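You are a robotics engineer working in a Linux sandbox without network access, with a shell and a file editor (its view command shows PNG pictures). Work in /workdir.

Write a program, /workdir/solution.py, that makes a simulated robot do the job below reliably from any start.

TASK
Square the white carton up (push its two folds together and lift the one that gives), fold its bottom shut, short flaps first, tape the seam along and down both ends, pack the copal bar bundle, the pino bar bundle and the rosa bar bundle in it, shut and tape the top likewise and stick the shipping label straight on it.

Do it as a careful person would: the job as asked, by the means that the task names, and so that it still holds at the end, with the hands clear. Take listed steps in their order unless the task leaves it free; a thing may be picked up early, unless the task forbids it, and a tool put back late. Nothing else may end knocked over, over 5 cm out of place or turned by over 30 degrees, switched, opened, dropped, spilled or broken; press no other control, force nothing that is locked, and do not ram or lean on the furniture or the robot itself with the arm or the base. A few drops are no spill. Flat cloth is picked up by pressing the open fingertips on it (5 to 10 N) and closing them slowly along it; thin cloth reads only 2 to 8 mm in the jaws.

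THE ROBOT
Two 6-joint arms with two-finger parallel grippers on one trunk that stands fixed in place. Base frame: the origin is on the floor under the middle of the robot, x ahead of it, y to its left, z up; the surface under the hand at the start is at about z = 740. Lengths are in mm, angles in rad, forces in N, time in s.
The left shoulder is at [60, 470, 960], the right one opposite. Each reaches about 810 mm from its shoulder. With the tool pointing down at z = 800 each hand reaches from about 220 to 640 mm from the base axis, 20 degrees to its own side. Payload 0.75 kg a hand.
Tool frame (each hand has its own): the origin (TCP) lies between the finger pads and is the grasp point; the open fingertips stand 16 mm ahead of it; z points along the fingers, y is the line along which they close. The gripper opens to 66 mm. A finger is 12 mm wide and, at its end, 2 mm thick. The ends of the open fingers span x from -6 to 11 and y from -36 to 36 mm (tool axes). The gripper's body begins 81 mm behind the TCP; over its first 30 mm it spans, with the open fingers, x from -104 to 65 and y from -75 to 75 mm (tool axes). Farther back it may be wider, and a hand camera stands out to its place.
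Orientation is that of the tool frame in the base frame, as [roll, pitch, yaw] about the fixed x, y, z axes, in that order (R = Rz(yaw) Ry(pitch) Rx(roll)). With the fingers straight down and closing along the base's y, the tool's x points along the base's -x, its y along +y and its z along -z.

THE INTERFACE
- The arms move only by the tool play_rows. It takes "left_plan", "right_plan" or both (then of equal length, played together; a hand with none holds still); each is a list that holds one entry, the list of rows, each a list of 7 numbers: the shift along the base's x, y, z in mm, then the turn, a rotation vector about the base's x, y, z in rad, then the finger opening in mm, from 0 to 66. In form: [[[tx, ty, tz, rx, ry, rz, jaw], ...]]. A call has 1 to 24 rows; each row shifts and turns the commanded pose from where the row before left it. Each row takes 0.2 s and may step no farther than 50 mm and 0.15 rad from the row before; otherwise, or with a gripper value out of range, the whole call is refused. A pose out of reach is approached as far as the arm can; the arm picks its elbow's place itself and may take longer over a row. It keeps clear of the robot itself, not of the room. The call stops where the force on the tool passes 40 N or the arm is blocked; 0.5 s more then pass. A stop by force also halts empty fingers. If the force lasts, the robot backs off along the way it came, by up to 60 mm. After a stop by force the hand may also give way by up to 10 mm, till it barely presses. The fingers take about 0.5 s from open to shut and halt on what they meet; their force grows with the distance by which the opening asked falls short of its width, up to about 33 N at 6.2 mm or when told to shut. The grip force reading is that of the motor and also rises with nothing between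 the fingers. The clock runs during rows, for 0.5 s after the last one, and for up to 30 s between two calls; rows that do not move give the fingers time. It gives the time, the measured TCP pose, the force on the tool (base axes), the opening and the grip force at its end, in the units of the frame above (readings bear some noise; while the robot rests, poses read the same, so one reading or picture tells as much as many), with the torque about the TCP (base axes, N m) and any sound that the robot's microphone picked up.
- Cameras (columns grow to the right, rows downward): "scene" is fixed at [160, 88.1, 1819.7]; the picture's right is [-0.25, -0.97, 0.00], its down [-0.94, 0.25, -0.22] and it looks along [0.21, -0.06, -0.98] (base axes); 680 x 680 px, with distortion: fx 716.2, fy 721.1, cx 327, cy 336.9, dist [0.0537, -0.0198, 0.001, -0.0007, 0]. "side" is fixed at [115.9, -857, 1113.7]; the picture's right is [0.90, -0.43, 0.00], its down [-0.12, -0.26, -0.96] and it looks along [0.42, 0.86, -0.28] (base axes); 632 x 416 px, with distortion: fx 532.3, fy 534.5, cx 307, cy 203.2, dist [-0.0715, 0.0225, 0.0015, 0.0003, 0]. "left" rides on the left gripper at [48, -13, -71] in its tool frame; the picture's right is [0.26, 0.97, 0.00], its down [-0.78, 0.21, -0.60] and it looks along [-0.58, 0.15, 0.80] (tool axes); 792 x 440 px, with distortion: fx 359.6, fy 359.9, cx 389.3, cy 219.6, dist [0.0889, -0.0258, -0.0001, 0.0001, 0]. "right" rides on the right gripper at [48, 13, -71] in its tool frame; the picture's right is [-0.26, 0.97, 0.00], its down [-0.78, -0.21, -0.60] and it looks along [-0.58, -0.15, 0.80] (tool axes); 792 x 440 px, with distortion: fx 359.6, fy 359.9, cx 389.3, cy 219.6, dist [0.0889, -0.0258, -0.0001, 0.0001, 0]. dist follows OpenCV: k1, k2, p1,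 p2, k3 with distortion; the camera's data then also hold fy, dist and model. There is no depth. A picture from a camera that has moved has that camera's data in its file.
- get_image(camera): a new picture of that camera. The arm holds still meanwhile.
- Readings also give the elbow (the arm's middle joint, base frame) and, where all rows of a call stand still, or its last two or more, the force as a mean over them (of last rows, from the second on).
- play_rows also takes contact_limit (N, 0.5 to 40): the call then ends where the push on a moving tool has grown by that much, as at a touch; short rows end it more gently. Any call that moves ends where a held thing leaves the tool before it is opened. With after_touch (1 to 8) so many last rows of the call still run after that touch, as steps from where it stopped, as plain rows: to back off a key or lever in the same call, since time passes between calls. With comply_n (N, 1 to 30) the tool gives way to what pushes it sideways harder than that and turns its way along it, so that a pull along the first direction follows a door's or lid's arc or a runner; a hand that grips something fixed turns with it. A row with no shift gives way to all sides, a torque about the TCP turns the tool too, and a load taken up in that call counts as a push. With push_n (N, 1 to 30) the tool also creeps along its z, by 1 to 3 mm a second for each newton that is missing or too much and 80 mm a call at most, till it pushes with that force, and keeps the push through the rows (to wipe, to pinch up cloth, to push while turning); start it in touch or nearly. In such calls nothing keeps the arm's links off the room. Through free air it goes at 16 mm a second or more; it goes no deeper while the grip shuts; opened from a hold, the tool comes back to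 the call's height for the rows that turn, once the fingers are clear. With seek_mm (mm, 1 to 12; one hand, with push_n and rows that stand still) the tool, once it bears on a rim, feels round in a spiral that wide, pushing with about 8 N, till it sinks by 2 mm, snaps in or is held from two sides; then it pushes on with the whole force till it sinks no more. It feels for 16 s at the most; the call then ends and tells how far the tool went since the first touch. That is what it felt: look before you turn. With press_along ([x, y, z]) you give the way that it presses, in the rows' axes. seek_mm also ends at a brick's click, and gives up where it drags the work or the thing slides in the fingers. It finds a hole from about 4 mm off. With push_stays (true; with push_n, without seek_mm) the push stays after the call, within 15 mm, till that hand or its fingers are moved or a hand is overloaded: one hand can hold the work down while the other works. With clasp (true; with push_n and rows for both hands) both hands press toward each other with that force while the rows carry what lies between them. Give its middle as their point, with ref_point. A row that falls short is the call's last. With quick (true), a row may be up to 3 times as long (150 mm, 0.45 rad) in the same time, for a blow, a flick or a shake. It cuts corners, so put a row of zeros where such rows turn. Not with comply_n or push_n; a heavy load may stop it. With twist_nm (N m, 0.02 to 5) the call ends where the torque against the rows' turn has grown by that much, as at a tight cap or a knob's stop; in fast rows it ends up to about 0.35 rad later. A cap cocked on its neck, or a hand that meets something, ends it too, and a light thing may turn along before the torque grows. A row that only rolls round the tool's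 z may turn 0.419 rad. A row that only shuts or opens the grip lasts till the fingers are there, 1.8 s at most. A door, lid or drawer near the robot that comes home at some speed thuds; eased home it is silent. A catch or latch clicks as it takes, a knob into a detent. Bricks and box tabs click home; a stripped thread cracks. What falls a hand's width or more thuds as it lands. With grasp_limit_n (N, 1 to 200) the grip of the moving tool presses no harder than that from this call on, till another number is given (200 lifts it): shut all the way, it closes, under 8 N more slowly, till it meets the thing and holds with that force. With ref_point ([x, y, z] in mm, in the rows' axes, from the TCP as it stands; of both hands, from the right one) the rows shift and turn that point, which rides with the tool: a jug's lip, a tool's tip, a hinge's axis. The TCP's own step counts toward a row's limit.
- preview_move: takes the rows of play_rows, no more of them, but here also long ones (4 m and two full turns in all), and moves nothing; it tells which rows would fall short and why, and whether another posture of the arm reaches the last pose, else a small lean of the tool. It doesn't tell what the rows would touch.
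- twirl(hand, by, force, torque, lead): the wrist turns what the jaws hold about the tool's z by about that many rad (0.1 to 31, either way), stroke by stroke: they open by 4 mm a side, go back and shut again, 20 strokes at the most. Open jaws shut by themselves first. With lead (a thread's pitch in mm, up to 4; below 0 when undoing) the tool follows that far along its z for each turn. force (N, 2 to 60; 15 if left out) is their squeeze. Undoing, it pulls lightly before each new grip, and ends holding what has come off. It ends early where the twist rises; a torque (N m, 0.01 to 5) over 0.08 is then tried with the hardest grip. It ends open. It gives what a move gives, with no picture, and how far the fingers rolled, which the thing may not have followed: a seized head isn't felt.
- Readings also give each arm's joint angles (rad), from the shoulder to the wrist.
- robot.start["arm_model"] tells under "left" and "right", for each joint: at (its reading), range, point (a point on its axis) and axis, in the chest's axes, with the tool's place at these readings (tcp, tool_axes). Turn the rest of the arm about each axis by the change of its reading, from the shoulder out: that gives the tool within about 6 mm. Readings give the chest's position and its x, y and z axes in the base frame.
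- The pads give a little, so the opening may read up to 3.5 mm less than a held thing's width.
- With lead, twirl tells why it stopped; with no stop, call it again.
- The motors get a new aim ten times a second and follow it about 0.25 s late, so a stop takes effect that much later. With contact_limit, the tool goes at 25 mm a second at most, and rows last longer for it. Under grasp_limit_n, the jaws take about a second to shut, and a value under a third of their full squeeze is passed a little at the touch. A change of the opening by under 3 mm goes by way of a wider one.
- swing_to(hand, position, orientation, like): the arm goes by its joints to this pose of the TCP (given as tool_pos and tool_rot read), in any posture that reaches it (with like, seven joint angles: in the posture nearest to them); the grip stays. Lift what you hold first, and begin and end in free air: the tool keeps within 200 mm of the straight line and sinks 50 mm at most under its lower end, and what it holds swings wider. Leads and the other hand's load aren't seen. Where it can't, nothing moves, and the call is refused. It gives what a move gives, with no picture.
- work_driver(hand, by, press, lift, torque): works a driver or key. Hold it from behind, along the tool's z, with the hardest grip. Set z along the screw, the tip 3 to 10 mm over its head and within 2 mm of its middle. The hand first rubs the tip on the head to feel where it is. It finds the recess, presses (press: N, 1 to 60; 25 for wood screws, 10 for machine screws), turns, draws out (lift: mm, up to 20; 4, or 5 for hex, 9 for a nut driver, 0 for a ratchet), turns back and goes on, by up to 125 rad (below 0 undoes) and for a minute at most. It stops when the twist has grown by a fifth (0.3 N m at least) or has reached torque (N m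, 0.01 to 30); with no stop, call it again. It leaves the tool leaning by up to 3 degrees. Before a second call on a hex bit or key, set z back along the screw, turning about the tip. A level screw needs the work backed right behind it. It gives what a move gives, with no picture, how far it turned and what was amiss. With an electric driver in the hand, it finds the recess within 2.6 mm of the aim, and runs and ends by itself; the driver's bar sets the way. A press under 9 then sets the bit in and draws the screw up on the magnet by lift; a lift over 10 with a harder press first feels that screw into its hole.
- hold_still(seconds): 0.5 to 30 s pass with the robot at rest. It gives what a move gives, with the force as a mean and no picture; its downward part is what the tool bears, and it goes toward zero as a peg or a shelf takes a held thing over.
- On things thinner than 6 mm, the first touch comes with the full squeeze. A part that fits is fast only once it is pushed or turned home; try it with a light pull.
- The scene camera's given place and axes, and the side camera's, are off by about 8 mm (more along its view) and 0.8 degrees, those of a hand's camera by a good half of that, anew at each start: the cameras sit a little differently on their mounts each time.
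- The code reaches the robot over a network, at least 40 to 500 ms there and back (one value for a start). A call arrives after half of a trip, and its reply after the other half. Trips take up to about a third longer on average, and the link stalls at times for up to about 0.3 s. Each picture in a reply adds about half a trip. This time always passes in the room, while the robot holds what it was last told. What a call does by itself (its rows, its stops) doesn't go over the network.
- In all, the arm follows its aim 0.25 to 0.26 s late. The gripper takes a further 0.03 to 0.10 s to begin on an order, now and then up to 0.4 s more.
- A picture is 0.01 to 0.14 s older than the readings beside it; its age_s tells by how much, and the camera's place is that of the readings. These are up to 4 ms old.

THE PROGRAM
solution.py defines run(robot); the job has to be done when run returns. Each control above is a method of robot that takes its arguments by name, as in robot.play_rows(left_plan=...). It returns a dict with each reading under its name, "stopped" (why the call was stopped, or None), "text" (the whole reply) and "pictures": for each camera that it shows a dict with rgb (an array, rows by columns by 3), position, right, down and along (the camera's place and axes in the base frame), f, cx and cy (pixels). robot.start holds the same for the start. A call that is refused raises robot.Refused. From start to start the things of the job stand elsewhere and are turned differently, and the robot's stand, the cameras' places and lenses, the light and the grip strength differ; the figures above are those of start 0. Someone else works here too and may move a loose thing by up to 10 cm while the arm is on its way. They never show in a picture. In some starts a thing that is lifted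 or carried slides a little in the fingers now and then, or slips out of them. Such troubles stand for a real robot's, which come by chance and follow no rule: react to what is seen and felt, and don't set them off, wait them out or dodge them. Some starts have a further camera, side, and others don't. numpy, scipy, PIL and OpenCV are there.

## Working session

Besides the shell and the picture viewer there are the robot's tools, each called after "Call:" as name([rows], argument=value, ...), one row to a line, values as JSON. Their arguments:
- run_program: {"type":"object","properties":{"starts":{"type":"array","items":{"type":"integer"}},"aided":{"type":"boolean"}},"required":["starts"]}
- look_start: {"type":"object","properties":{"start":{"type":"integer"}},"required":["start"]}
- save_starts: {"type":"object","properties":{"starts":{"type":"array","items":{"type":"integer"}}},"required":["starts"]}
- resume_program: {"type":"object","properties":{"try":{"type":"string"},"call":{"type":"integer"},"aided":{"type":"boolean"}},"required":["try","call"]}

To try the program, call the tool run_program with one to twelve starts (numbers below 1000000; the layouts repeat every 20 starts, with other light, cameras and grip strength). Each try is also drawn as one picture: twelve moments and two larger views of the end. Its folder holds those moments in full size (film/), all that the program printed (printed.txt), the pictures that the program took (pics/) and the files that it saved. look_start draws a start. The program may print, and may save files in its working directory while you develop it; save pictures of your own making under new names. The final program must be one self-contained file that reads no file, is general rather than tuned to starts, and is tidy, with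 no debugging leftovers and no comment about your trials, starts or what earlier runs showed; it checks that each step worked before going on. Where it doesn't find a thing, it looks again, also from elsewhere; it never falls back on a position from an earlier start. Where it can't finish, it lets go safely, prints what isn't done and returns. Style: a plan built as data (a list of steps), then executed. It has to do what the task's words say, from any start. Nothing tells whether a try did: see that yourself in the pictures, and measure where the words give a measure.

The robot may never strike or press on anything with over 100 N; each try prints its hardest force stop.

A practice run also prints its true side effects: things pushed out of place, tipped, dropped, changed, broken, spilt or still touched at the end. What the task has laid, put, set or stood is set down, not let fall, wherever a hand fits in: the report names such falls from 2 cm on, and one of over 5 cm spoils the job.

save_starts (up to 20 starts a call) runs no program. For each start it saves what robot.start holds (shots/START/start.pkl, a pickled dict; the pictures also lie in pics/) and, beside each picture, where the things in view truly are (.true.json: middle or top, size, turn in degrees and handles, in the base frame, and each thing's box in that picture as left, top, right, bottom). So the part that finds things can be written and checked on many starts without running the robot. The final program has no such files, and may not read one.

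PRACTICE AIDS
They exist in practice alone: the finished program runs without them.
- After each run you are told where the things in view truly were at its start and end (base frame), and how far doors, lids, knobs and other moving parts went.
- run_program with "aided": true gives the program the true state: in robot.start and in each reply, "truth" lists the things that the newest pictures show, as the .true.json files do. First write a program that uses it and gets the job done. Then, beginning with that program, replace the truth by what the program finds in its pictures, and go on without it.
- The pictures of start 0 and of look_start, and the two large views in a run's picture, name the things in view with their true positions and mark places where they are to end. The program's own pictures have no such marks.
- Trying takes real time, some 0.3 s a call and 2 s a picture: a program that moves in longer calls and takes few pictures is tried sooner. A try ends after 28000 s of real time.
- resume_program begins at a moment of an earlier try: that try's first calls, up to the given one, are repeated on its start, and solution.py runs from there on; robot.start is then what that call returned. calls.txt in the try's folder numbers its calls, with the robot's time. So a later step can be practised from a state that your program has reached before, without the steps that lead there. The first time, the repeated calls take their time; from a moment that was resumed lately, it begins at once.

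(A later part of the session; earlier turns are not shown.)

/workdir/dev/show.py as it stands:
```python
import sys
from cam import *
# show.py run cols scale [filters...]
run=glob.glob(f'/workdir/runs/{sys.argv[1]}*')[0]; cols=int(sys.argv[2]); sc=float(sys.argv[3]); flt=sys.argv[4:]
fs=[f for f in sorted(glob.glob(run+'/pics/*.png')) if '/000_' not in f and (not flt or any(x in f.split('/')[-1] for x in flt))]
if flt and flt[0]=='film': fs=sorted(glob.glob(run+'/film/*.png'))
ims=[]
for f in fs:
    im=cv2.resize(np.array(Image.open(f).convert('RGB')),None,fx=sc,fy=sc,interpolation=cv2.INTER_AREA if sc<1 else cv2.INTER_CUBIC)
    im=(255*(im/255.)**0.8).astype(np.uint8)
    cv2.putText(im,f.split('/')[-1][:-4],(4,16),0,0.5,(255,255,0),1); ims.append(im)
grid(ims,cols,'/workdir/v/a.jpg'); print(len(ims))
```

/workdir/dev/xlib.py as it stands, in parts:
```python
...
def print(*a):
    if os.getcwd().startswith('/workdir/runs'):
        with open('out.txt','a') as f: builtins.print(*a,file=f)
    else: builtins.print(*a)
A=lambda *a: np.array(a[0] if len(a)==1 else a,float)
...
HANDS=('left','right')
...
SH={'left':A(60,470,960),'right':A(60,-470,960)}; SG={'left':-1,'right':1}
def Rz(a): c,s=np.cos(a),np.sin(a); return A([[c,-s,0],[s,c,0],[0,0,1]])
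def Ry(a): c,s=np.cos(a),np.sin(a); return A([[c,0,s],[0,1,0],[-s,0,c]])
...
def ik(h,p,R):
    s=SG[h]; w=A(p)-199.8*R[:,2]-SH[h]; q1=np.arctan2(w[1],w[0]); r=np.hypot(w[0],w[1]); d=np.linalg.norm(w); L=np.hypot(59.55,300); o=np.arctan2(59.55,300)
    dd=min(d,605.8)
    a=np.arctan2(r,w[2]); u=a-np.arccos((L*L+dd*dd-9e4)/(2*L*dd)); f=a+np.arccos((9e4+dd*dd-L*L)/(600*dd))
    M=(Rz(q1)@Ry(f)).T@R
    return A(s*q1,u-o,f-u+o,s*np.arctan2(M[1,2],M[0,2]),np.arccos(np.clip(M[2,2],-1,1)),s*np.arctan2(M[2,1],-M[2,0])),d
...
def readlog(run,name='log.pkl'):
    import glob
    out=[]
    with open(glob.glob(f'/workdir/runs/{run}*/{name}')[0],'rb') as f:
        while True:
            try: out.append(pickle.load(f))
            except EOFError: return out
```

Call:
run_program(starts=[2,12], aided=true)

```text
start 2: the program ran to its end; ended at 108 s after 88 calls; force stops 0; side effects: none; picture: runs/019_start2/film.png
truly, at the start (base frame, mm): white carton middle [399.0, -104.0, 742.0], turned -87.0 degrees; copal bar bundle middle [290.0, 90.0, 753.0], turned -89.0 degrees; white carton inside top [357.0, -106.0, 808.0], turned -87.0 degrees; pino bar bundle middle [289.0, 142.0, 753.0], turned -90.0 degrees; rosa bar bundle middle [345.0, 267.0, 753.0], turned 101.0 degrees; shipping label middle [472.0, 112.0, 815.0], turned -87.0 degrees; white carton left bottom flap middle [319.0, -68.0, 748.0], turned to 0.0 degrees (shut 90.0, open 0.0); white carton front bottom flap middle [317.0, -108.0, 742.0], turned to 0.0 degrees (shut 90.0, open 0.0); white carton left wall middle [397.0, -64.0, 748.0], turned to 2.0 degrees (shut 90.0, open 0.0); white carton back bottom flap middle [323.0, -238.0, 750.0], turned to 0.0 degrees (shut 90.0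, open 0.0); white carton left top flap middle [474.0, -61.0, 748.0], turned to 0.0 degrees (shut 90.0, open 0.0); white carton back wall middle [405.0, -234.0, 750.0], turned to 178.0 degrees (shut 90.0, open 0.0); white carton front top flap middle [480.0, -101.0, 742.0], turned to 0.0 degrees (shut 90.0, open 0.0); white carton right bottom flap middle [329.0, -278.0, 744.0], turned to -0.0 degrees (shut 90.0, open 0.0); white carton right wall middle [406.0, -274.0, 744.0], turned to 2.0 degrees (shut 90.0, open 0.0); white carton back top flap middle [486.0, -230.0, 750.0], turned to 0.0 degrees (shut 90.0, open 0.0)
truly, at the end (base frame, mm): white carton middle [399.0, -104.0, 742.0], turned -87.0 degrees; copal bar bundle middle [290.0, 90.0, 753.0], turned -89.0 degrees; white carton inside top [357.0, -106.0, 808.0], turned -87.0 degrees; pino bar bundle middle [289.0, 142.0, 753.0], turned -90.0 degrees; rosa bar bundle middle [345.0, 267.0, 753.0], turned 101.0 degrees; shipping label middle [472.0, 112.0, 815.0], turned -87.0 degrees; white carton right wall middle [406.0, -274.0, 744.0], turned to 2.0 degrees (shut 90.0, open 0.0); white carton right bottom flap middle [329.0, -278.0, 744.0], turned to -0.0 degrees (shut 90.0, open 0.0); white carton back wall middle [405.0, -234.0, 750.0], turned to 178.0 degrees (shut 90.0, open 0.0); white carton back bottom flap middle [323.0, -238.0, 750.0], turned to 0.0 degrees (shut 90.0, open 0.0); white carton right top flap middle [484.0, -271.0, 744.0], turned to -0.0 degrees (shut 90.0, open 0.0); white carton back top flap middle [486.0, -230.0, 750.0], turned to 0.0 degrees (shut 90.0, open 0.0); label feeder middle [510.0, 113.0, 777.0], turned -87.0 degrees; red tape gun middle [468.0, -477.0, 769.0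], turned -10.0 degrees; white carton front bottom flap middle [317.0, -108.0, 742.0], turned to 0.0 degrees (shut 90.0, open 0.0); white carton front top flap middle [480.0, -101.0, 742.0], turned to 0.0 degrees (shut 90.0, open 0.0)
truly, parts that move: white carton left bottom flap turns from 90 (shut) to 0 (open) degrees: 0 at the start, 0 to 0 on the way, 0 at the end; white carton front bottom flap turns from 90 (shut) to 0 (open) degrees: 0 at the start, 0 to 0 on the way, 0 at the end; white carton left wall turns from 90 (shut) to 0 (open) degrees: 2 at the start, 2 to 2 on the way, 2 at the end; white carton back bottom flap turns from 90 (shut) to 0 (open) degrees: 0 at the start, 0 to 0 on the way, 0 at the end; white carton left top flap turns from 90 (shut) to 0 (open) degrees: 0 at the start, 0 to 0 on the way, 0 at the end; white carton back wall turns from 90 (shut) to 0 (open) degrees: 178 at the start, 178 to 178 on the way, 178 at the end; white carton front top flap turns from 90 (shut) to 0 (open) degrees: 0 at the start, 0 to 0 on the way, 0 at the end; white carton right bottom flap turns from 90 (shut) to 0 (open) degrees: -0 at the start, -0 to -0 on the way, -0 at the end

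start 12: the program ran to its end; ended at 99 s after 88 calls; force stops 0; side effects: none; picture: runs/019_start12/film.png
truly, at the start (base frame, mm): white carton middle [446.0, -233.0, 742.0], turned -80.0 degrees; copal bar bundle middle [343.0, -68.0, 753.0], turned -93.0 degrees; white carton inside top [405.0, -241.0, 808.0], turned -80.0 degrees; pino bar bundle middle [360.0, 3.0, 753.0], turned -99.0 degrees; rosa bar bundle middle [330.0, 161.0, 753.0], turned 55.0 degrees; shipping label middle [516.0, -31.0, 815.0], turned -79.0 degrees; label feeder middle [553.0, -24.0, 777.0], turned -79.0 degrees; white carton back bottom flap middle [389.0, -375.0, 750.0], turned to 0.0 degrees (shut 90.0, open 0.0); white carton back wall middle [469.0, -361.0, 750.0], turned to 178.0 degrees (shut 90.0, open 0.0); white carton front bottom flap middle [366.0, -248.0, 742.0], turned to 0.0 degrees (shut 90.0, open 0.0); white carton left bottom flap middle [363.0, -207.0, 748.0], turned to 0.0 degrees (shut 90.0, open 0.0); white carton left wall middle [439.0, -194.0, 748.0], turned to 2.0 degrees (shut 90.0, open 0.0); white carton right bottom flap middle [400.0, -414.0, 744.0], turned to -0.0 degrees (shut 90.0, open 0.0); white carton right wall middle [476.0, -401.0, 744.0], turned to 2.0 degrees (shut 90.0, open 0.0); white carton back top flap middle [549.0, -347.0, 750.0], turned to 0.0 degrees (shut 90.0, open 0.0); white carton left top flap middle [515.0, -180.0, 748.0], turned to 0.0 degrees (shut 90.0, open 0.0)
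truly, at the end (base frame, mm): white carton middle [446.0, -233.0, 742.0], turned -80.0 degrees; copal bar bundle middle [343.0, -68.0, 753.0], turned -93.0 degrees; white carton inside top [405.0, -241.0, 808.0], turned -80.0 degrees; pino bar bundle middle [360.0, 3.0, 753.0], turned -99.0 degrees; rosa bar bundle middle [330.0, 161.0, 753.0], turned 55.0 degrees; shipping label middle [516.0, -31.0, 815.0], turned -79.0 degrees; white carton left bottom flap middle [363.0, -207.0, 748.0], turned to 0.0 degrees (shut 90.0, open 0.0); white carton front bottom flap middle [366.0, -248.0, 742.0], turned to 0.0 degrees (shut 90.0, open 0.0); white carton left wall middle [439.0, -194.0, 748.0], turned to 2.0 degrees (shut 90.0, open 0.0); white carton left top flap middle [515.0, -180.0, 748.0], turned to 0.0 degrees (shut 90.0, open 0.0); white carton front top flap middle [526.0, -219.0, 742.0], turned to 0.0 degrees (shut 90.0, open 0.0); white carton back bottom flap middle [389.0, -375.0, 750.0], turned to 0.0 degrees (shut 90.0, open 0.0); white carton back wall middle [469.0, -361.0, 750.0], turned to 178.0 degrees (shut 90.0, open 0.0); label feeder middle [553.0, -24.0, 777.0], turned -79.0 degrees; white carton right bottom flap middle [400.0, -414.0, 744.0], turned to -0.0 degrees (shut 90.0, open 0.0); white carton right wall middle [476.0, -401.0, 744.0], turned to 2.0 degrees (shut 90.0, open 0.0)
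truly, parts that move: white carton back bottom flap turns from 90 (shut) to 0 (open) degrees: 0 at the start, 0 to 0 on the way, 0 at the end; white carton back wall turns from 90 (shut) to 0 (open) degrees: 178 at the start, 178 to 178 on the way, 178 at the end; white carton front bottom flap turns from 90 (shut) to 0 (open) degrees: 0 at the start, 0 to 0 on the way, 0 at the end; white carton left bottom flap turns from 90 (shut) to 0 (open) degrees: 0 at the start, 0 to 0 on the way, 0 at the end; white carton left wall turns from 90 (shut) to 0 (open) degrees: 2 at the start, 2 to 2 on the way, 2 at the end; white carton right bottom flap turns from 90 (shut) to 0 (open) degrees: -0 at the start, -0 to -0 on the way, -0 at the end; white carton right wall turns from 90 (shut) to 0 (open) degrees: 2 at the start, 2 to 2 on the way, 2 at the end; white carton back top flap turns from 90 (shut) to 0 (open) degrees: 0 at the start, 0 to 0 on the way, 0 at the end
```

```bash
cd /workdir; cat runs/019*/out.txt; for d in runs/019*; do ls -l --time-style=full-iso $d/pics | sed -n '2p;$p'; done; cd dev; python3 show.py 019_start12 4 0.45 right
```

```text
-rw-r--r-- 1 agent agent    270 1970-01-01 00:00:00.000000000 +0000 000_left.json
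-rw-r--r-- 1 agent agent 341380 1970-01-01 00:00:00.000000000 +0000 101_side.png
-rw-r--r-- 1 agent agent    274 1970-01-01 00:00:00.000000000 +0000 000_left.json
-rw-r--r-- 1 agent agent 349489 1970-01-01 00:00:00.000000000 +0000 102_side.png
16cat: 'runs/019*/out.txt': No such file or directory
```

View /workdir/v/a.jpg

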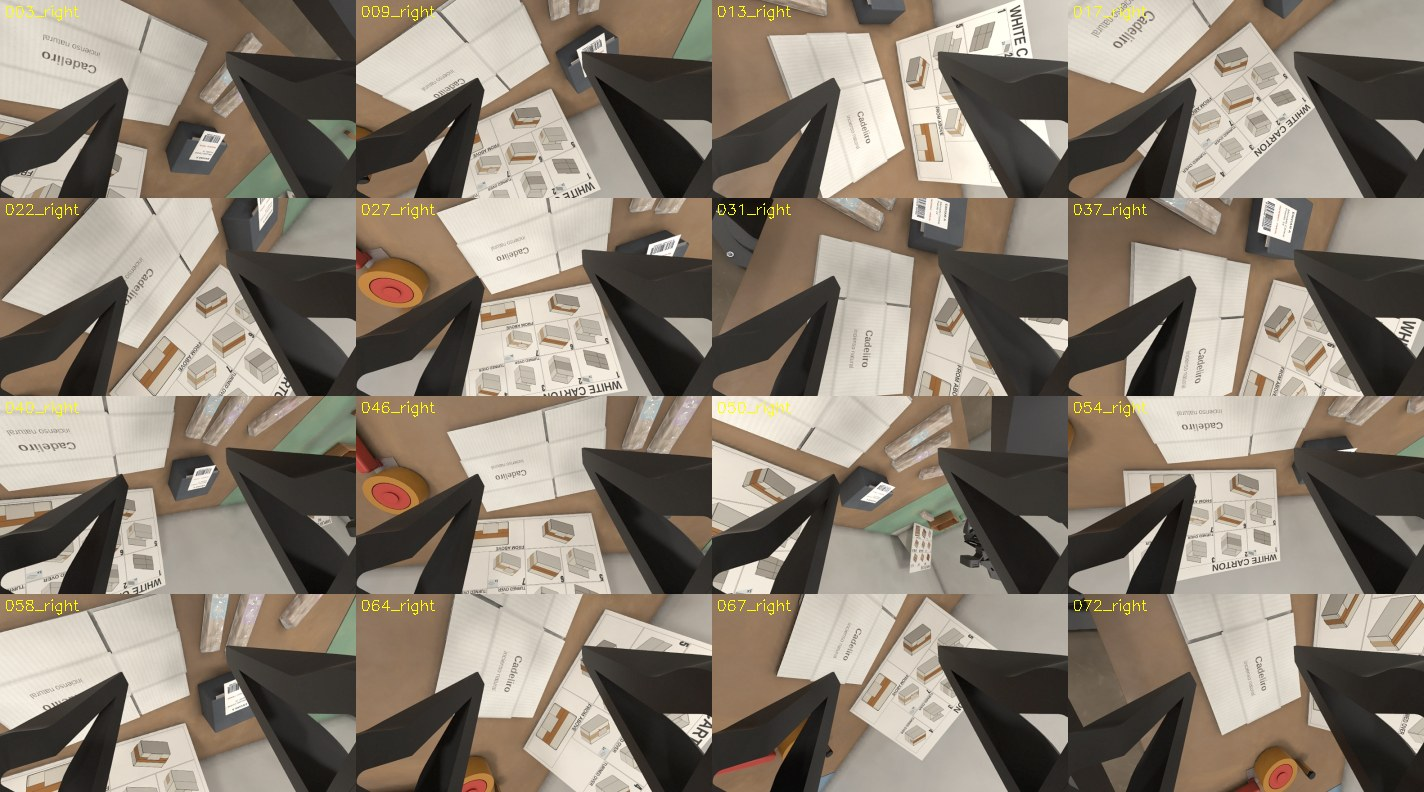

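```bash
cd /workdir/dev; cat > t4.py <<'E'
from xlib import *
import sys
np.set_printoptions(precision=2)
def chain(h,q):
    s=SG[h]; out=[]; p=SH[h]; out.append((p,s*Z)); R=Rz(s*q[0]); out.append((p,R[:,1])); R=R@Ry(q[1]); p=p+R@A(59.55,0,300); out.append((p,R[:,1])); R=R@Ry(q[2]); e=p
    p=p+R@A(0,0,300); out.append((p,s*R[:,2])); R=R@Rz(s*q[3]); out.append((p,R[:,1])); R=R@Ry(q[4]); out.append((p,s*R[:,2])); R=R@Rz(s*q[5])
    return out,e,p,R
def grav(h,q):
    ax,e,w,R=chain(h,q); ms=[(2,0.8,SH[h]+(e-SH[h])*0.7),(3,0.75,e+(w-e)*0.65),(5,0.12,w+R@A(0,0,45)),(6,0.62,w+R@A(-12,0,105))]
    return A([sum(np.cross(c-ax[j][0],-Z*m*9.81)@ax[j][1] for n,m,c in ms if j<n)/1000 for j in range(6)])
def data(run,h):
    D=[]; L=readlog(run); 
    for e in L:
        if not e['path'] or h not in e['path'] or 'left_mean force' in e['r'] and D and np.allclose(D[-1][0],ik(h,*e['cmd'][h])[0]): continue
        Q=A([ik(h,p,R)[0] for p,R,j in e['path'][h]]); 
        if np.abs(Q[-1]-Q[0]).max()<1e-6: continue
        q=A(e['r'][h+'_joint angles'])[[0,1,3,4,5,6]]
        D.append((Q[-1],Q[-1]-Q[0],q-Q[-1],grav(h,q),A(e['r'][h+'_wrist_force']),A(e['r'][h+'_ft_torque'])))
    return D
if __name__=='__main__':
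  for run in sys.argv[1:]:
    for h in HANDS:
        D=data(run,h); Q,d,e,G,F,T=map(A,zip(*D)); print(run,h,len(D))
        for j in range(6):
            m=np.abs(d[:,j])>0.03; s=np.sign(d[m,j])
            M=np.stack([-s,-s*np.abs(G[m,j]),G[m,j],s*0+1],1); c=np.linalg.solve(M.T@M+1e-3*np.eye(4),M.T@e[m,j]*1000)
            print('  j',j+1,'dead,loadfric,sag,off',c,'rms',np.std(M@c-e[m,j]*1000).round(1),'raw',np.std(e[:,j]*1000).round(1),'G',G[:,j].min().round(1),G[:,j].max().round(1))
E
python3 t4.py 019_start2 019_start12; python3 - <<'E'
from t4 import *
for q,d,e,G,F,T in data('019_start2','left'):
    ax,_,w,R=chain('left',q); p=w+199.8*R[:,2]
    tau=A([np.cross(p-a,F)@b/1000+T@b for a,b in ax])
    print((d*100).round().astype(int),(e*1000).round().astype(int),G[1:5],tau)
E
```

```text
019_start2 left 36
  j 1 dead,loadfric,sag,off [3.13 0.   0.   1.01] rms 6.0 raw 6.8 G 0.0 0.0
  j 2 dead,loadfric,sag,off [ -1.51   3.37   3.86 -15.12] rms 7.9 raw 16.1 G 3.2 8.1
  j 3 dead,loadfric,sag,off [13.67 -0.86 -8.81 30.73] rms 8.4 raw 12.5 G 2.8 4.0
  j 4 dead,loadfric,sag,off [-4.41 29.61 -0.87 -0.87] rms 16.1 raw 17.2 G -0.6 0.3
  j 5 dead,loadfric,sag,off [ 14.56 -62.53  18.39   1.61] rms 11.9 raw 14.4 G -0.4 0.5
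  j 6 dead,loadfric,sag,off [ -0.15  25.9  262.53   4.97] rms 16.4 raw 17.5 G -0.0 0.1
019_start2 right 36
  j 1 dead,loadfric,sag,off [  3.15   0.     0.   -10.  ] rms 6.5 raw 7.2 G 0.0 0.0
  j 2 dead,loadfric,sag,off [ 22.69  -1.2    3.86 -12.04] rms 6.9 raw 17.8 G 2.3 6.6
  j 3 dead,loadfric,sag,off [11.75 -1.68 -7.17 13.56] rms 9.0 raw 11.7 G 2.0 4.0
  j 4 dead,loadfric,sag,off [ 3.17 -2.2  32.21 18.69] rms 18.2 raw 19.5 G -0.5 0.2
  j 5 dead,loadfric,sag,off [ 0.88 -0.15 20.94 28.91] rms 11.3 raw 12.8 G -0.6 0.4
  j 6 dead,loadfric,sag,off [  13.34 -210.03  355.96   -8.98] rms 16.2 raw 20.5 G -0.0 0.1
019_start12 left 36
  j 1 dead,loadfric,sag,off [ 2.75  0.    0.   -8.7 ] rms 6.6 raw 7.0 G 0.0 0.0
  j 2 dead,loadfric,sag,off [20.43 -0.47  1.43 -9.89] rms 11.5 raw 21.0 G 2.6 8.5
  j 3 dead,loadfric,sag,off [ 19.82  -3.13 -18.09  52.46] rms 12.6 raw 16.9 G 2.1 4.0
  j 4 dead,loadfric,sag,off [ 37.61 -74.21 -16.52   0.37] rms 13.1 raw 18.2 G -0.6 0.2
  j 5 dead,loadfric,sag,off [ 11.11 -25.09  27.89  22.36] rms 20.8 raw 23.6 G -0.6 0.5
  j 6 dead,loadfric,sag,off [  21.38 -280.    622.44  -15.52] rms 15.7 raw 22.9 G -0.0 0.1
019_start12 right 36
  j 1 dead,loadfric,sag,off [4.18 0.   0.   1.66] rms 8.0 raw 9.2 G 0.0 0.0
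  j 2 dead,loadfric,sag,off [ 11.65   0.92   4.42 -23.72] rms 7.5 raw 15.6 G 0.4 6.7
  j 3 dead,loadfric,sag,off [ 3.66  0.81 -4.69 19.36] rms 7.2 raw 10.0 G 2.4 4.0
  j 4 dead,loadfric,sag,off [  3.01  -7.29  -9.24 -12.67] rms 19.2 raw 19.1 G -0.5 0.1
  j 5 dead,loadfric,sag,off [  7.87 -12.55  15.74   2.28] rms 10.7 raw 13.1 G -0.5 0.5
  j 6 dead,loadfric,sag,off [   7.03 -357.21  320.11    6.35] rms 17.6 raw 20.1 G -0.1 0.1
[ -24  -19   79  104  -47 -130] [-5  3 -4 -6 16 21] [ 3.74  2.83 -0.38 -0.25] [-0.27 -0.04 -1.    0.29 -0.33 -0.03]
[ 3 -5  5  7 -7  7] [-4  7 -3 -2  8  8] [ 3.41  2.9  -0.36 -0.23] [-0.24  0.07 -0.98  0.23 -0.39 -0.06]
[  67    3  -52 -127   -6  162] [ -7 -10   8  -5   3  -3] [4.57 3.96 0.16 0.4 ] [ 0.02 -0.09  0.79  0.12  0.6   0.04]
[-35  33 -14  93  -1 -59] [  9 -11  19 -13 -17  16] [ 6.59  3.68 -0.3   0.13] [ 0.43 -0.23  0.87 -0.17  0.68 -0.  ]
[ 3  5  5 -7 -7  7] [  3 -17  -2 -10  -2  18] [ 6.71  3.46 -0.22  0.15] [-0.02 -1.27 -1.04  0.19 -0.06 -0.05]
[-11 -33  39  24  12 -27] [ 15  15  -6  -8 -28  23] [ 4.09  3.19 -0.33 -0.09] [-0.44  0.17 -0.97  0.24 -0.67  0.02]
[-20  12 -22 -10  30 -20] [  0 -16   9   9  -5  17] [ 5.08  3.27 -0.48 -0.18] [ 0.69  0.35  1.21 -0.36  0.43  0.01]
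[-3 -5 -5 -7  7  7] [ 1 21  7 10 -6  6] [ 5.    3.38 -0.49 -0.13] [ 0.14  0.63  0.62 -0.18 -0.1   0.02]
[ 71  53 -76 -81  13 -17] [-11   4 -14  23  10  -1] [ 8.14  3.62 -0.02  0.02] [0.29 0.66 1.67 0.14 1.14 0.  ]
[ -63  -64   87   84  -23 -108] [  8  37 -30  -2  19  23] [ 4.27  3.44 -0.54 -0.13] [-0.52  0.21 -0.73  0.15 -0.49  0.01]
[-3  5 -5  7 -7 -7] [ 1  0 -4 -2 27 14] [ 4.56  3.53 -0.56 -0.1 ] [ 0.54  0.12  1.05 -0.38  0.67 -0.02]
[ 64  33 -68 -86  39 174] [-2 -5  4  9 -6 -6] [ 6.75  3.68 -0.04  0.07] [ 0.74  0.63  1.43  0.25  0.8  -0.01]
[-33 -49  96  53 -68 -98] [ -3  16 -11   9  24  -7] [ 3.25  3.44 -0.32  0.09] [-0.28  0.01 -0.93  0.09 -0.53 -0.04]
[ 3  5 -5  7 -7 -7] [-13 -15   8   3  26   2] [ 3.59  3.54 -0.32  0.12] [ 0.08  0.2   1.   -0.22  0.48  0.  ]
[ 28  26 -32 -63 -20 110] [ -2 -16  23   4  -8  -7] [5.78 3.75 0.02 0.48] [-0.81 -0.01  1.1  -0.11  0.68  0.03]
[ -68   14   -3   70   83 -184] [-2 -1  3  5 10  8] [ 5.9   2.95 -0.45 -0.28] [ 0.48  0.1   1.16 -0.33  0.64 -0.01]
[ 3 -5  5  7  7  7] [-5 29 -9  8  9  4] [ 5.62  2.89 -0.49 -0.34] [-0.97  0.54 -0.98  0.06 -1.14  0.04]
[  7  -2 -33 -22   0  83] [-11  28   9  22   9  -6] [ 6.16  3.59 -0.42 -0.02] [-0.1   0.78  0.51 -0.19 -0.07  0.01]
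[ 76 -18  25 -95 -56 143] [  0  30 -10   0   9   0] [5.28 3.89 0.28 0.3 ] [ 0.14  0.09 -1.18 -0.09 -0.7   0.03]
[-3 -5 -5  7  7 -7] [ 5 29  6 -8 -2  2] [4.94 3.97 0.25 0.34] [ 0.31  0.71  0.8   0.19  0.17 -0.04]
[ -57   50  -32   82   52 -138] [  2 -18  27   0 -11  10] [ 7.23  3.4  -0.38 -0.12] [ 0.75  0.24  1.23 -0.12  0.78 -0.02]
[  9 -41  55  26 -40  49] [  3  20 -11 -12  -3  14] [ 4.8   3.45 -0.38 -0.01] [-0.37  0.16 -0.87  0.19 -0.54 -0.01]
[ 3 -5 -5 -7  7  7] [  0  15  16   4 -17   5] [ 4.5   3.6  -0.39  0.04] [ 0.13  1.03  0.86 -0.27 -0.1  -0.03]
[  4  29 -38 -25   1 -95] [-4 -7 12 20  6  4] [ 6.41  3.72 -0.34  0.13] [-0.06  0.38  1.42 -0.33  0.76 -0.  ]
[  4  -5  25 -64   6  56] [ -8  24  -7  18  -5 -15] [ 5.76  3.24  0.12 -0.03] [ 0.26  0.08 -0.94  0.01 -0.74 -0.01]
[ 3 -5  5  7  7  7] [ -4   7   5  10  -6 -12] [ 5.2   3.18  0.08 -0.09] [ 0.1  -0.03 -0.82 -0.03 -0.58  0.01]
[-40  50 -46  97  32 -10] [ -1 -18  26   1 -13  12] [ 7.69  2.99 -0.5  -0.33] [ 0.82 -0.08  1.06 -0.36  0.81  0.01]
[ -9 -72  82  25 -40  60] [ 11  -4  -6 -13 -11  31] [ 3.48  3.13 -0.49 -0.26] [-0.68  0.42 -0.68  0.12 -0.6  -0.01]
[-3 -5  5  7 -7  7] [ 12   2 -15 -24 -12  34] [ 3.18  3.21 -0.48 -0.24] [-0.33  0.13 -0.79  0.29 -0.32 -0.01]
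[  41   43  -70 -115   35  141] [  9 -13   9 -10  10   3] [ 5.91  3.25  0.03 -0.21] [0.13 0.87 1.5  0.05 0.48 0.01]
[   7    7   -5   73  -14 -105] [  3 -15  12 -20  -7  31] [ 6.54  3.45 -0.44 -0.09] [ 0.23  0.21  1.14 -0.46  0.79 -0.03]
[ 3  5 -5  7  7  7] [ -2 -10   3 -21  -9  19] [ 6.88  3.4  -0.49 -0.15] [ 0.9   0.21  1.04 -0.32  0.61  0.01]
[-32 -13  37  32 -31  23] [  2  18 -17 -40   1  43] [ 5.95  3.14 -0.48 -0.27] [-0.38  0.83 -0.54  0.18 -0.68  0.  ]
[  13  -21   28   60  -35 -107] [  4  10  -9 -29 -34  41] [ 4.78  3.37 -0.28 -0.42] [-1.01  0.56 -0.94  0.36 -0.45 -0.  ]
[ 3 -5  5 -7 -7 -7] [  9  12  -8  -6 -30  29] [ 4.36  3.36 -0.24 -0.37] [-0.38  0.54 -0.8   0.26 -0.24  0.03]
[ -5  -1   3 -83 -17  57] [ 13  10  -6 -64  -1  71] [ 4.04  3.16 -0.1   0.2 ] [ 0.08  0.57 -0.13  0.07 -0.1   0.04]
```

```bash
cd /workdir; ls; ls dev; cat dev/xlib.py
```

```text
__pycache__
dev
pics
runs
shots
solution.py
start0
v
cam.py
dry.py
e1.py
e10.py
e11.py
e12.py
e13.py
e14.py
e2.py
e3.py
e4.py
e5.py
e6.py
e7.py
e8.py
e9.py
mk.sh
show.py
t1.py
t2.py
t3.py
t4.py
xlib.py
# experiment library
import numpy as np, os, sys, time, json, pickle
from scipy.spatial.transform import Rotation as Ro
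np.set_printoptions(suppress=True,precision=1,linewidth=200)
import builtins
def print(*a):
    if os.getcwd().startswith('/workdir/runs'):
        with open('out.txt','a') as f: builtins.print(*a,file=f)
    else: builtins.print(*a)
A=lambda *a: np.array(a[0] if len(a)==1 else a,float)
X,Y,Z=np.eye(3)
T0=time.time()
HANDS=('left','right')
def unit(v): v=A(v); return v/np.linalg.norm(v)
def rot(ax,deg): return Ro.from_rotvec(unit(ax)*np.radians(deg)).as_matrix()
def rv(R): return Ro.from_matrix(R).as_rotvec()
def ex(v): return Ro.from_rotvec(v).as_matrix()
def frame(z,y):
    z=unit(z); y=A(y); y=unit(y-z*(y@z)); return np.stack([np.cross(y,z),y,z],1)
def framex(z,x):
    z=unit(z); x=A(x); x=unit(x-z*(x@z)); return np.stack([x,np.cross(z,x),z],1)
DOWN=frame([0,0,-1],[0,1,0])
SH={'left':A(60,470,960),'right':A(60,-470,960)}; SG={'left':-1,'right':1}
def Rz(a): c,s=np.cos(a),np.sin(a); return A([[c,-s,0],[s,c,0],[0,0,1]])
def Ry(a): c,s=np.cos(a),np.sin(a); return A([[c,0,s],[0,1,0],[-s,0,c]])
def fk(h,q):
    s=SG[h]; R=Rz(s*q[0])@Ry(q[1]); p=SH[h]+R@A(59.55,0,300); R=R@Ry(q[2]); p=p+R@A(0,0,300)
    R=R@Rz(s*q[3])@Ry(q[4])@Rz(s*q[5]); return p+R@A(0,0,199.8),R
def ik(h,p,R):
    s=SG[h]; w=A(p)-199.8*R[:,2]-SH[h]; q1=np.arctan2(w[1],w[0]); r=np.hypot(w[0],w[1]); d=np.linalg.norm(w); L=np.hypot(59.55,300); o=np.arctan2(59.55,300)
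    dd=min(d,605.8)
    a=np.arctan2(r,w[2]); u=a-np.arccos((L*L+dd*dd-9e4)/(2*L*dd)); f=a+np.arccos((9e4+dd*dd-L*L)/(600*dd))
    M=(Rz(q1)@Ry(f)).T@R
    return A(s*q1,u-o,f-u+o,s*np.arctan2(M[1,2],M[0,2]),np.arccos(np.clip(M[2,2],-1,1)),s*np.arctan2(M[2,1],-M[2,0])),d
def flip(q): q=A(q).copy(); q[3]-=np.pi*np.sign(q[3]); q[4]*=-1; q[5]-=np.pi*np.sign(q[5]); return q
class Rig:
    def __init__(s,robot,cmd=None):
        s.robot=robot; s.r=robot.start; s.truth={}; s.n=0; s.log=[]
        s.cmd={h:s.pose(h) for h in HANDS}; s.jaw={h:(66 if s.r[h+'_gripper_width']>60 else 0) for h in HANDS}
        s.note(s.r); s.quiet=False
    def pose(s,h): return A(s.r[h+'_tool_pos']),Ro.from_euler('xyz',s.r[h+'_tool_rot']).as_matrix()
    def q(s,h): return A(s.r[h+'_joint angles'])[[0,1,3,4,5,6]]
    def note(s,r):
        for t in r.get('truth',[]): s.truth[t['name'].replace('white carton ','')]=dict(t,n=s.n)
    def dump(s):
        with open('log.pkl','ab') as f: pickle.dump(dict(n=s.n,r={k:v for k,v in s.r.items() if k not in('pictures',)},cmd=dict(s.cmd),jaw=dict(s.jaw),truth=dict(s.truth),path=getattr(s,'path',None)),f)
    def restore(s,run,t=None):
        t=s.r['time'] if t is None else t
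        e=min(readlog(run),key=lambda e:abs(e['r']['time']-t)); s.cmd=e['cmd']; s.jaw=e['jaw']
        for k,v in e['truth'].items(): s.truth.setdefault(k,v)
        print('restored',e['r']['time'],t)
    def pic(s,*cams):
        for c in cams:
            r=s.robot.get_image(camera=c); s.n+=1; s.note(r); p=r['pictures'][c]
            with open('picinfo.pkl','ab') as f: pickle.dump(dict(cam=c,n=s.n,q={h:s.q(h) for h in HANDS},pose={h:s.pose(h) for h in HANDS},truth=dict(s.truth),time=s.r['time']),f)
        return p
    def play(s,tag='',**k):
        paths={h:k.pop(h) for h in HANDS if h in k}
        n=max(len(v) for v in paths.values())
        for i in range(0,n,24):
            plan={}; s.path={h:(p+[p[-1]]*(n-len(p)))[i:i+24] for h,p in paths.items()}
            for h,path in paths.items():
                path=path+[path[-1]]*(n-len(path)); rows=[]
                for p,R,j in path[i:i+24]:
                    q,d=ik(h,p,R)
                    if d>598 or q[1]>1.2 or q[2]>3.05 or q[4]>2.15: print('  REACH',tag,h,p,q,d)
                    p0,R0=s.cmd[h]; rows.append([float(v) for v in (*(p-p0),*rv(R@R0.T),j)]); s.cmd[h]=(A(p),R); s.jaw[h]=j
                plan[h+'_plan']=[rows]
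            s.r=s.robot.play_rows(**plan,**k); s.n+=1; s.note(s.r)
            s.report(tag,paths)
            if s.r['stopped']:
                for h in HANDS: s.cmd[h]=s.pose(h)
            s.dump()
            if s.r['stopped']: break
        return s.r
    def report(s,tag,hs):
        if s.quiet and not s.r['stopped']: return
        o=f"{s.r['time']:.1f}/{time.time()-T0:.0f} {tag}"
        for h in hs:
            p,R=s.pose(h); o+=f" | {h[0]} {p.round().astype(int)} e{(p-s.cmd[h][0]).round().astype(int)} r{np.degrees(rv(R@s.cmd[h][1].T)).round().astype(int)} F{A(s.r[h+'_wrist_force']).round().astype(int)} w{s.r[h+'_gripper_width']}"
        ext={k:v for k,v in s.r.items() if not k.startswith(('left_','right_','chest','text','time','truth','pictures')) and v and 'joints allow' not in k and not k.startswith(('stopped in','stops so'))}
        print(o,ext or '')
    def line(s,h,wps,v=30,w=0.13):
        p0,R0=s.cmd[h]; j0=s.jaw[h]; out=[]
        for wp in wps:
            if isinstance(wp,int): out+=[(p0,R0,j0)]*wp; continue
            wp=tuple(wp)+(None,)*4; p=p0 if wp[0] is None else A(wp[0]); R=R0 if wp[1] is None else wp[1]; j=j0 if wp[2] is None else wp[2]
            d=rv(R@R0.T); n=wp[3] or int(max(1,np.ceil(np.linalg.norm(p-p0)/v-1e-6),np.ceil(np.linalg.norm(d)/w-1e-6)))
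            out+=[(p0+(p-p0)*t,ex(d*t)@R0,j) for t in np.arange(1,n+1)/n]; p0,R0,j0=p,R,j
        return out
    def go(s,tag='',v=30,w=0.13,**k):
        for h in HANDS:
            if h in k: k[h]=s.line(h,k[h],v,w)
        return s.play(tag,**k)
    def swing(s,h,p,R,like=None,tag='swing'):
        k={} if like is None else {'like':[float(x) for x in (like[0],like[1],0,*like[2:])]}
        s.r=s.robot.swing_to(hand=h,position=[float(x) for x in p],orientation=[float(x) for x in Ro.from_matrix(R).as_euler('xyz')],**k); s.n+=1; s.note(s.r); s.cmd[h]=(A(p),R); s.report(tag,[h]); s.dump()
    def thing(s,n):
        t=s.truth.get(n)
        if t: print('   ',n,{k:t[k] for k in ('centre','yaw','tilt','foot_top_z','handles') if k in t},'' if t['n']==s.n else 'OLD')
    def hold(s,t):
        s.r=s.robot.hold_still(seconds=t); s.n+=1; s.note(s.r); s.dump()
    def carton(s):
        T=s.truth; c=T['white carton']
        f=lambda e:[int(T[n+' '+e+' flap']['now']) if T.get(n+' '+e+' flap',{}).get('n')==s.n else None for n in('left','right','front','back')]
        print('   carton',c['centre'],c['yaw'],c['tilt'],'wall',[T[n]['now'] for n in('left wall','right wall','back wall') if T.get(n,{}).get('n')==s.n],'bottom LRFB',f('bottom'),'top',f('top'))
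def readlog(run,name='log.pkl'):
    import glob
    out=[]
    with open(glob.glob(f'/workdir/runs/{run}*/{name}')[0],'rb') as f:
        while True:
            try: out.append(pickle.load(f))
            except EOFError: return out
```

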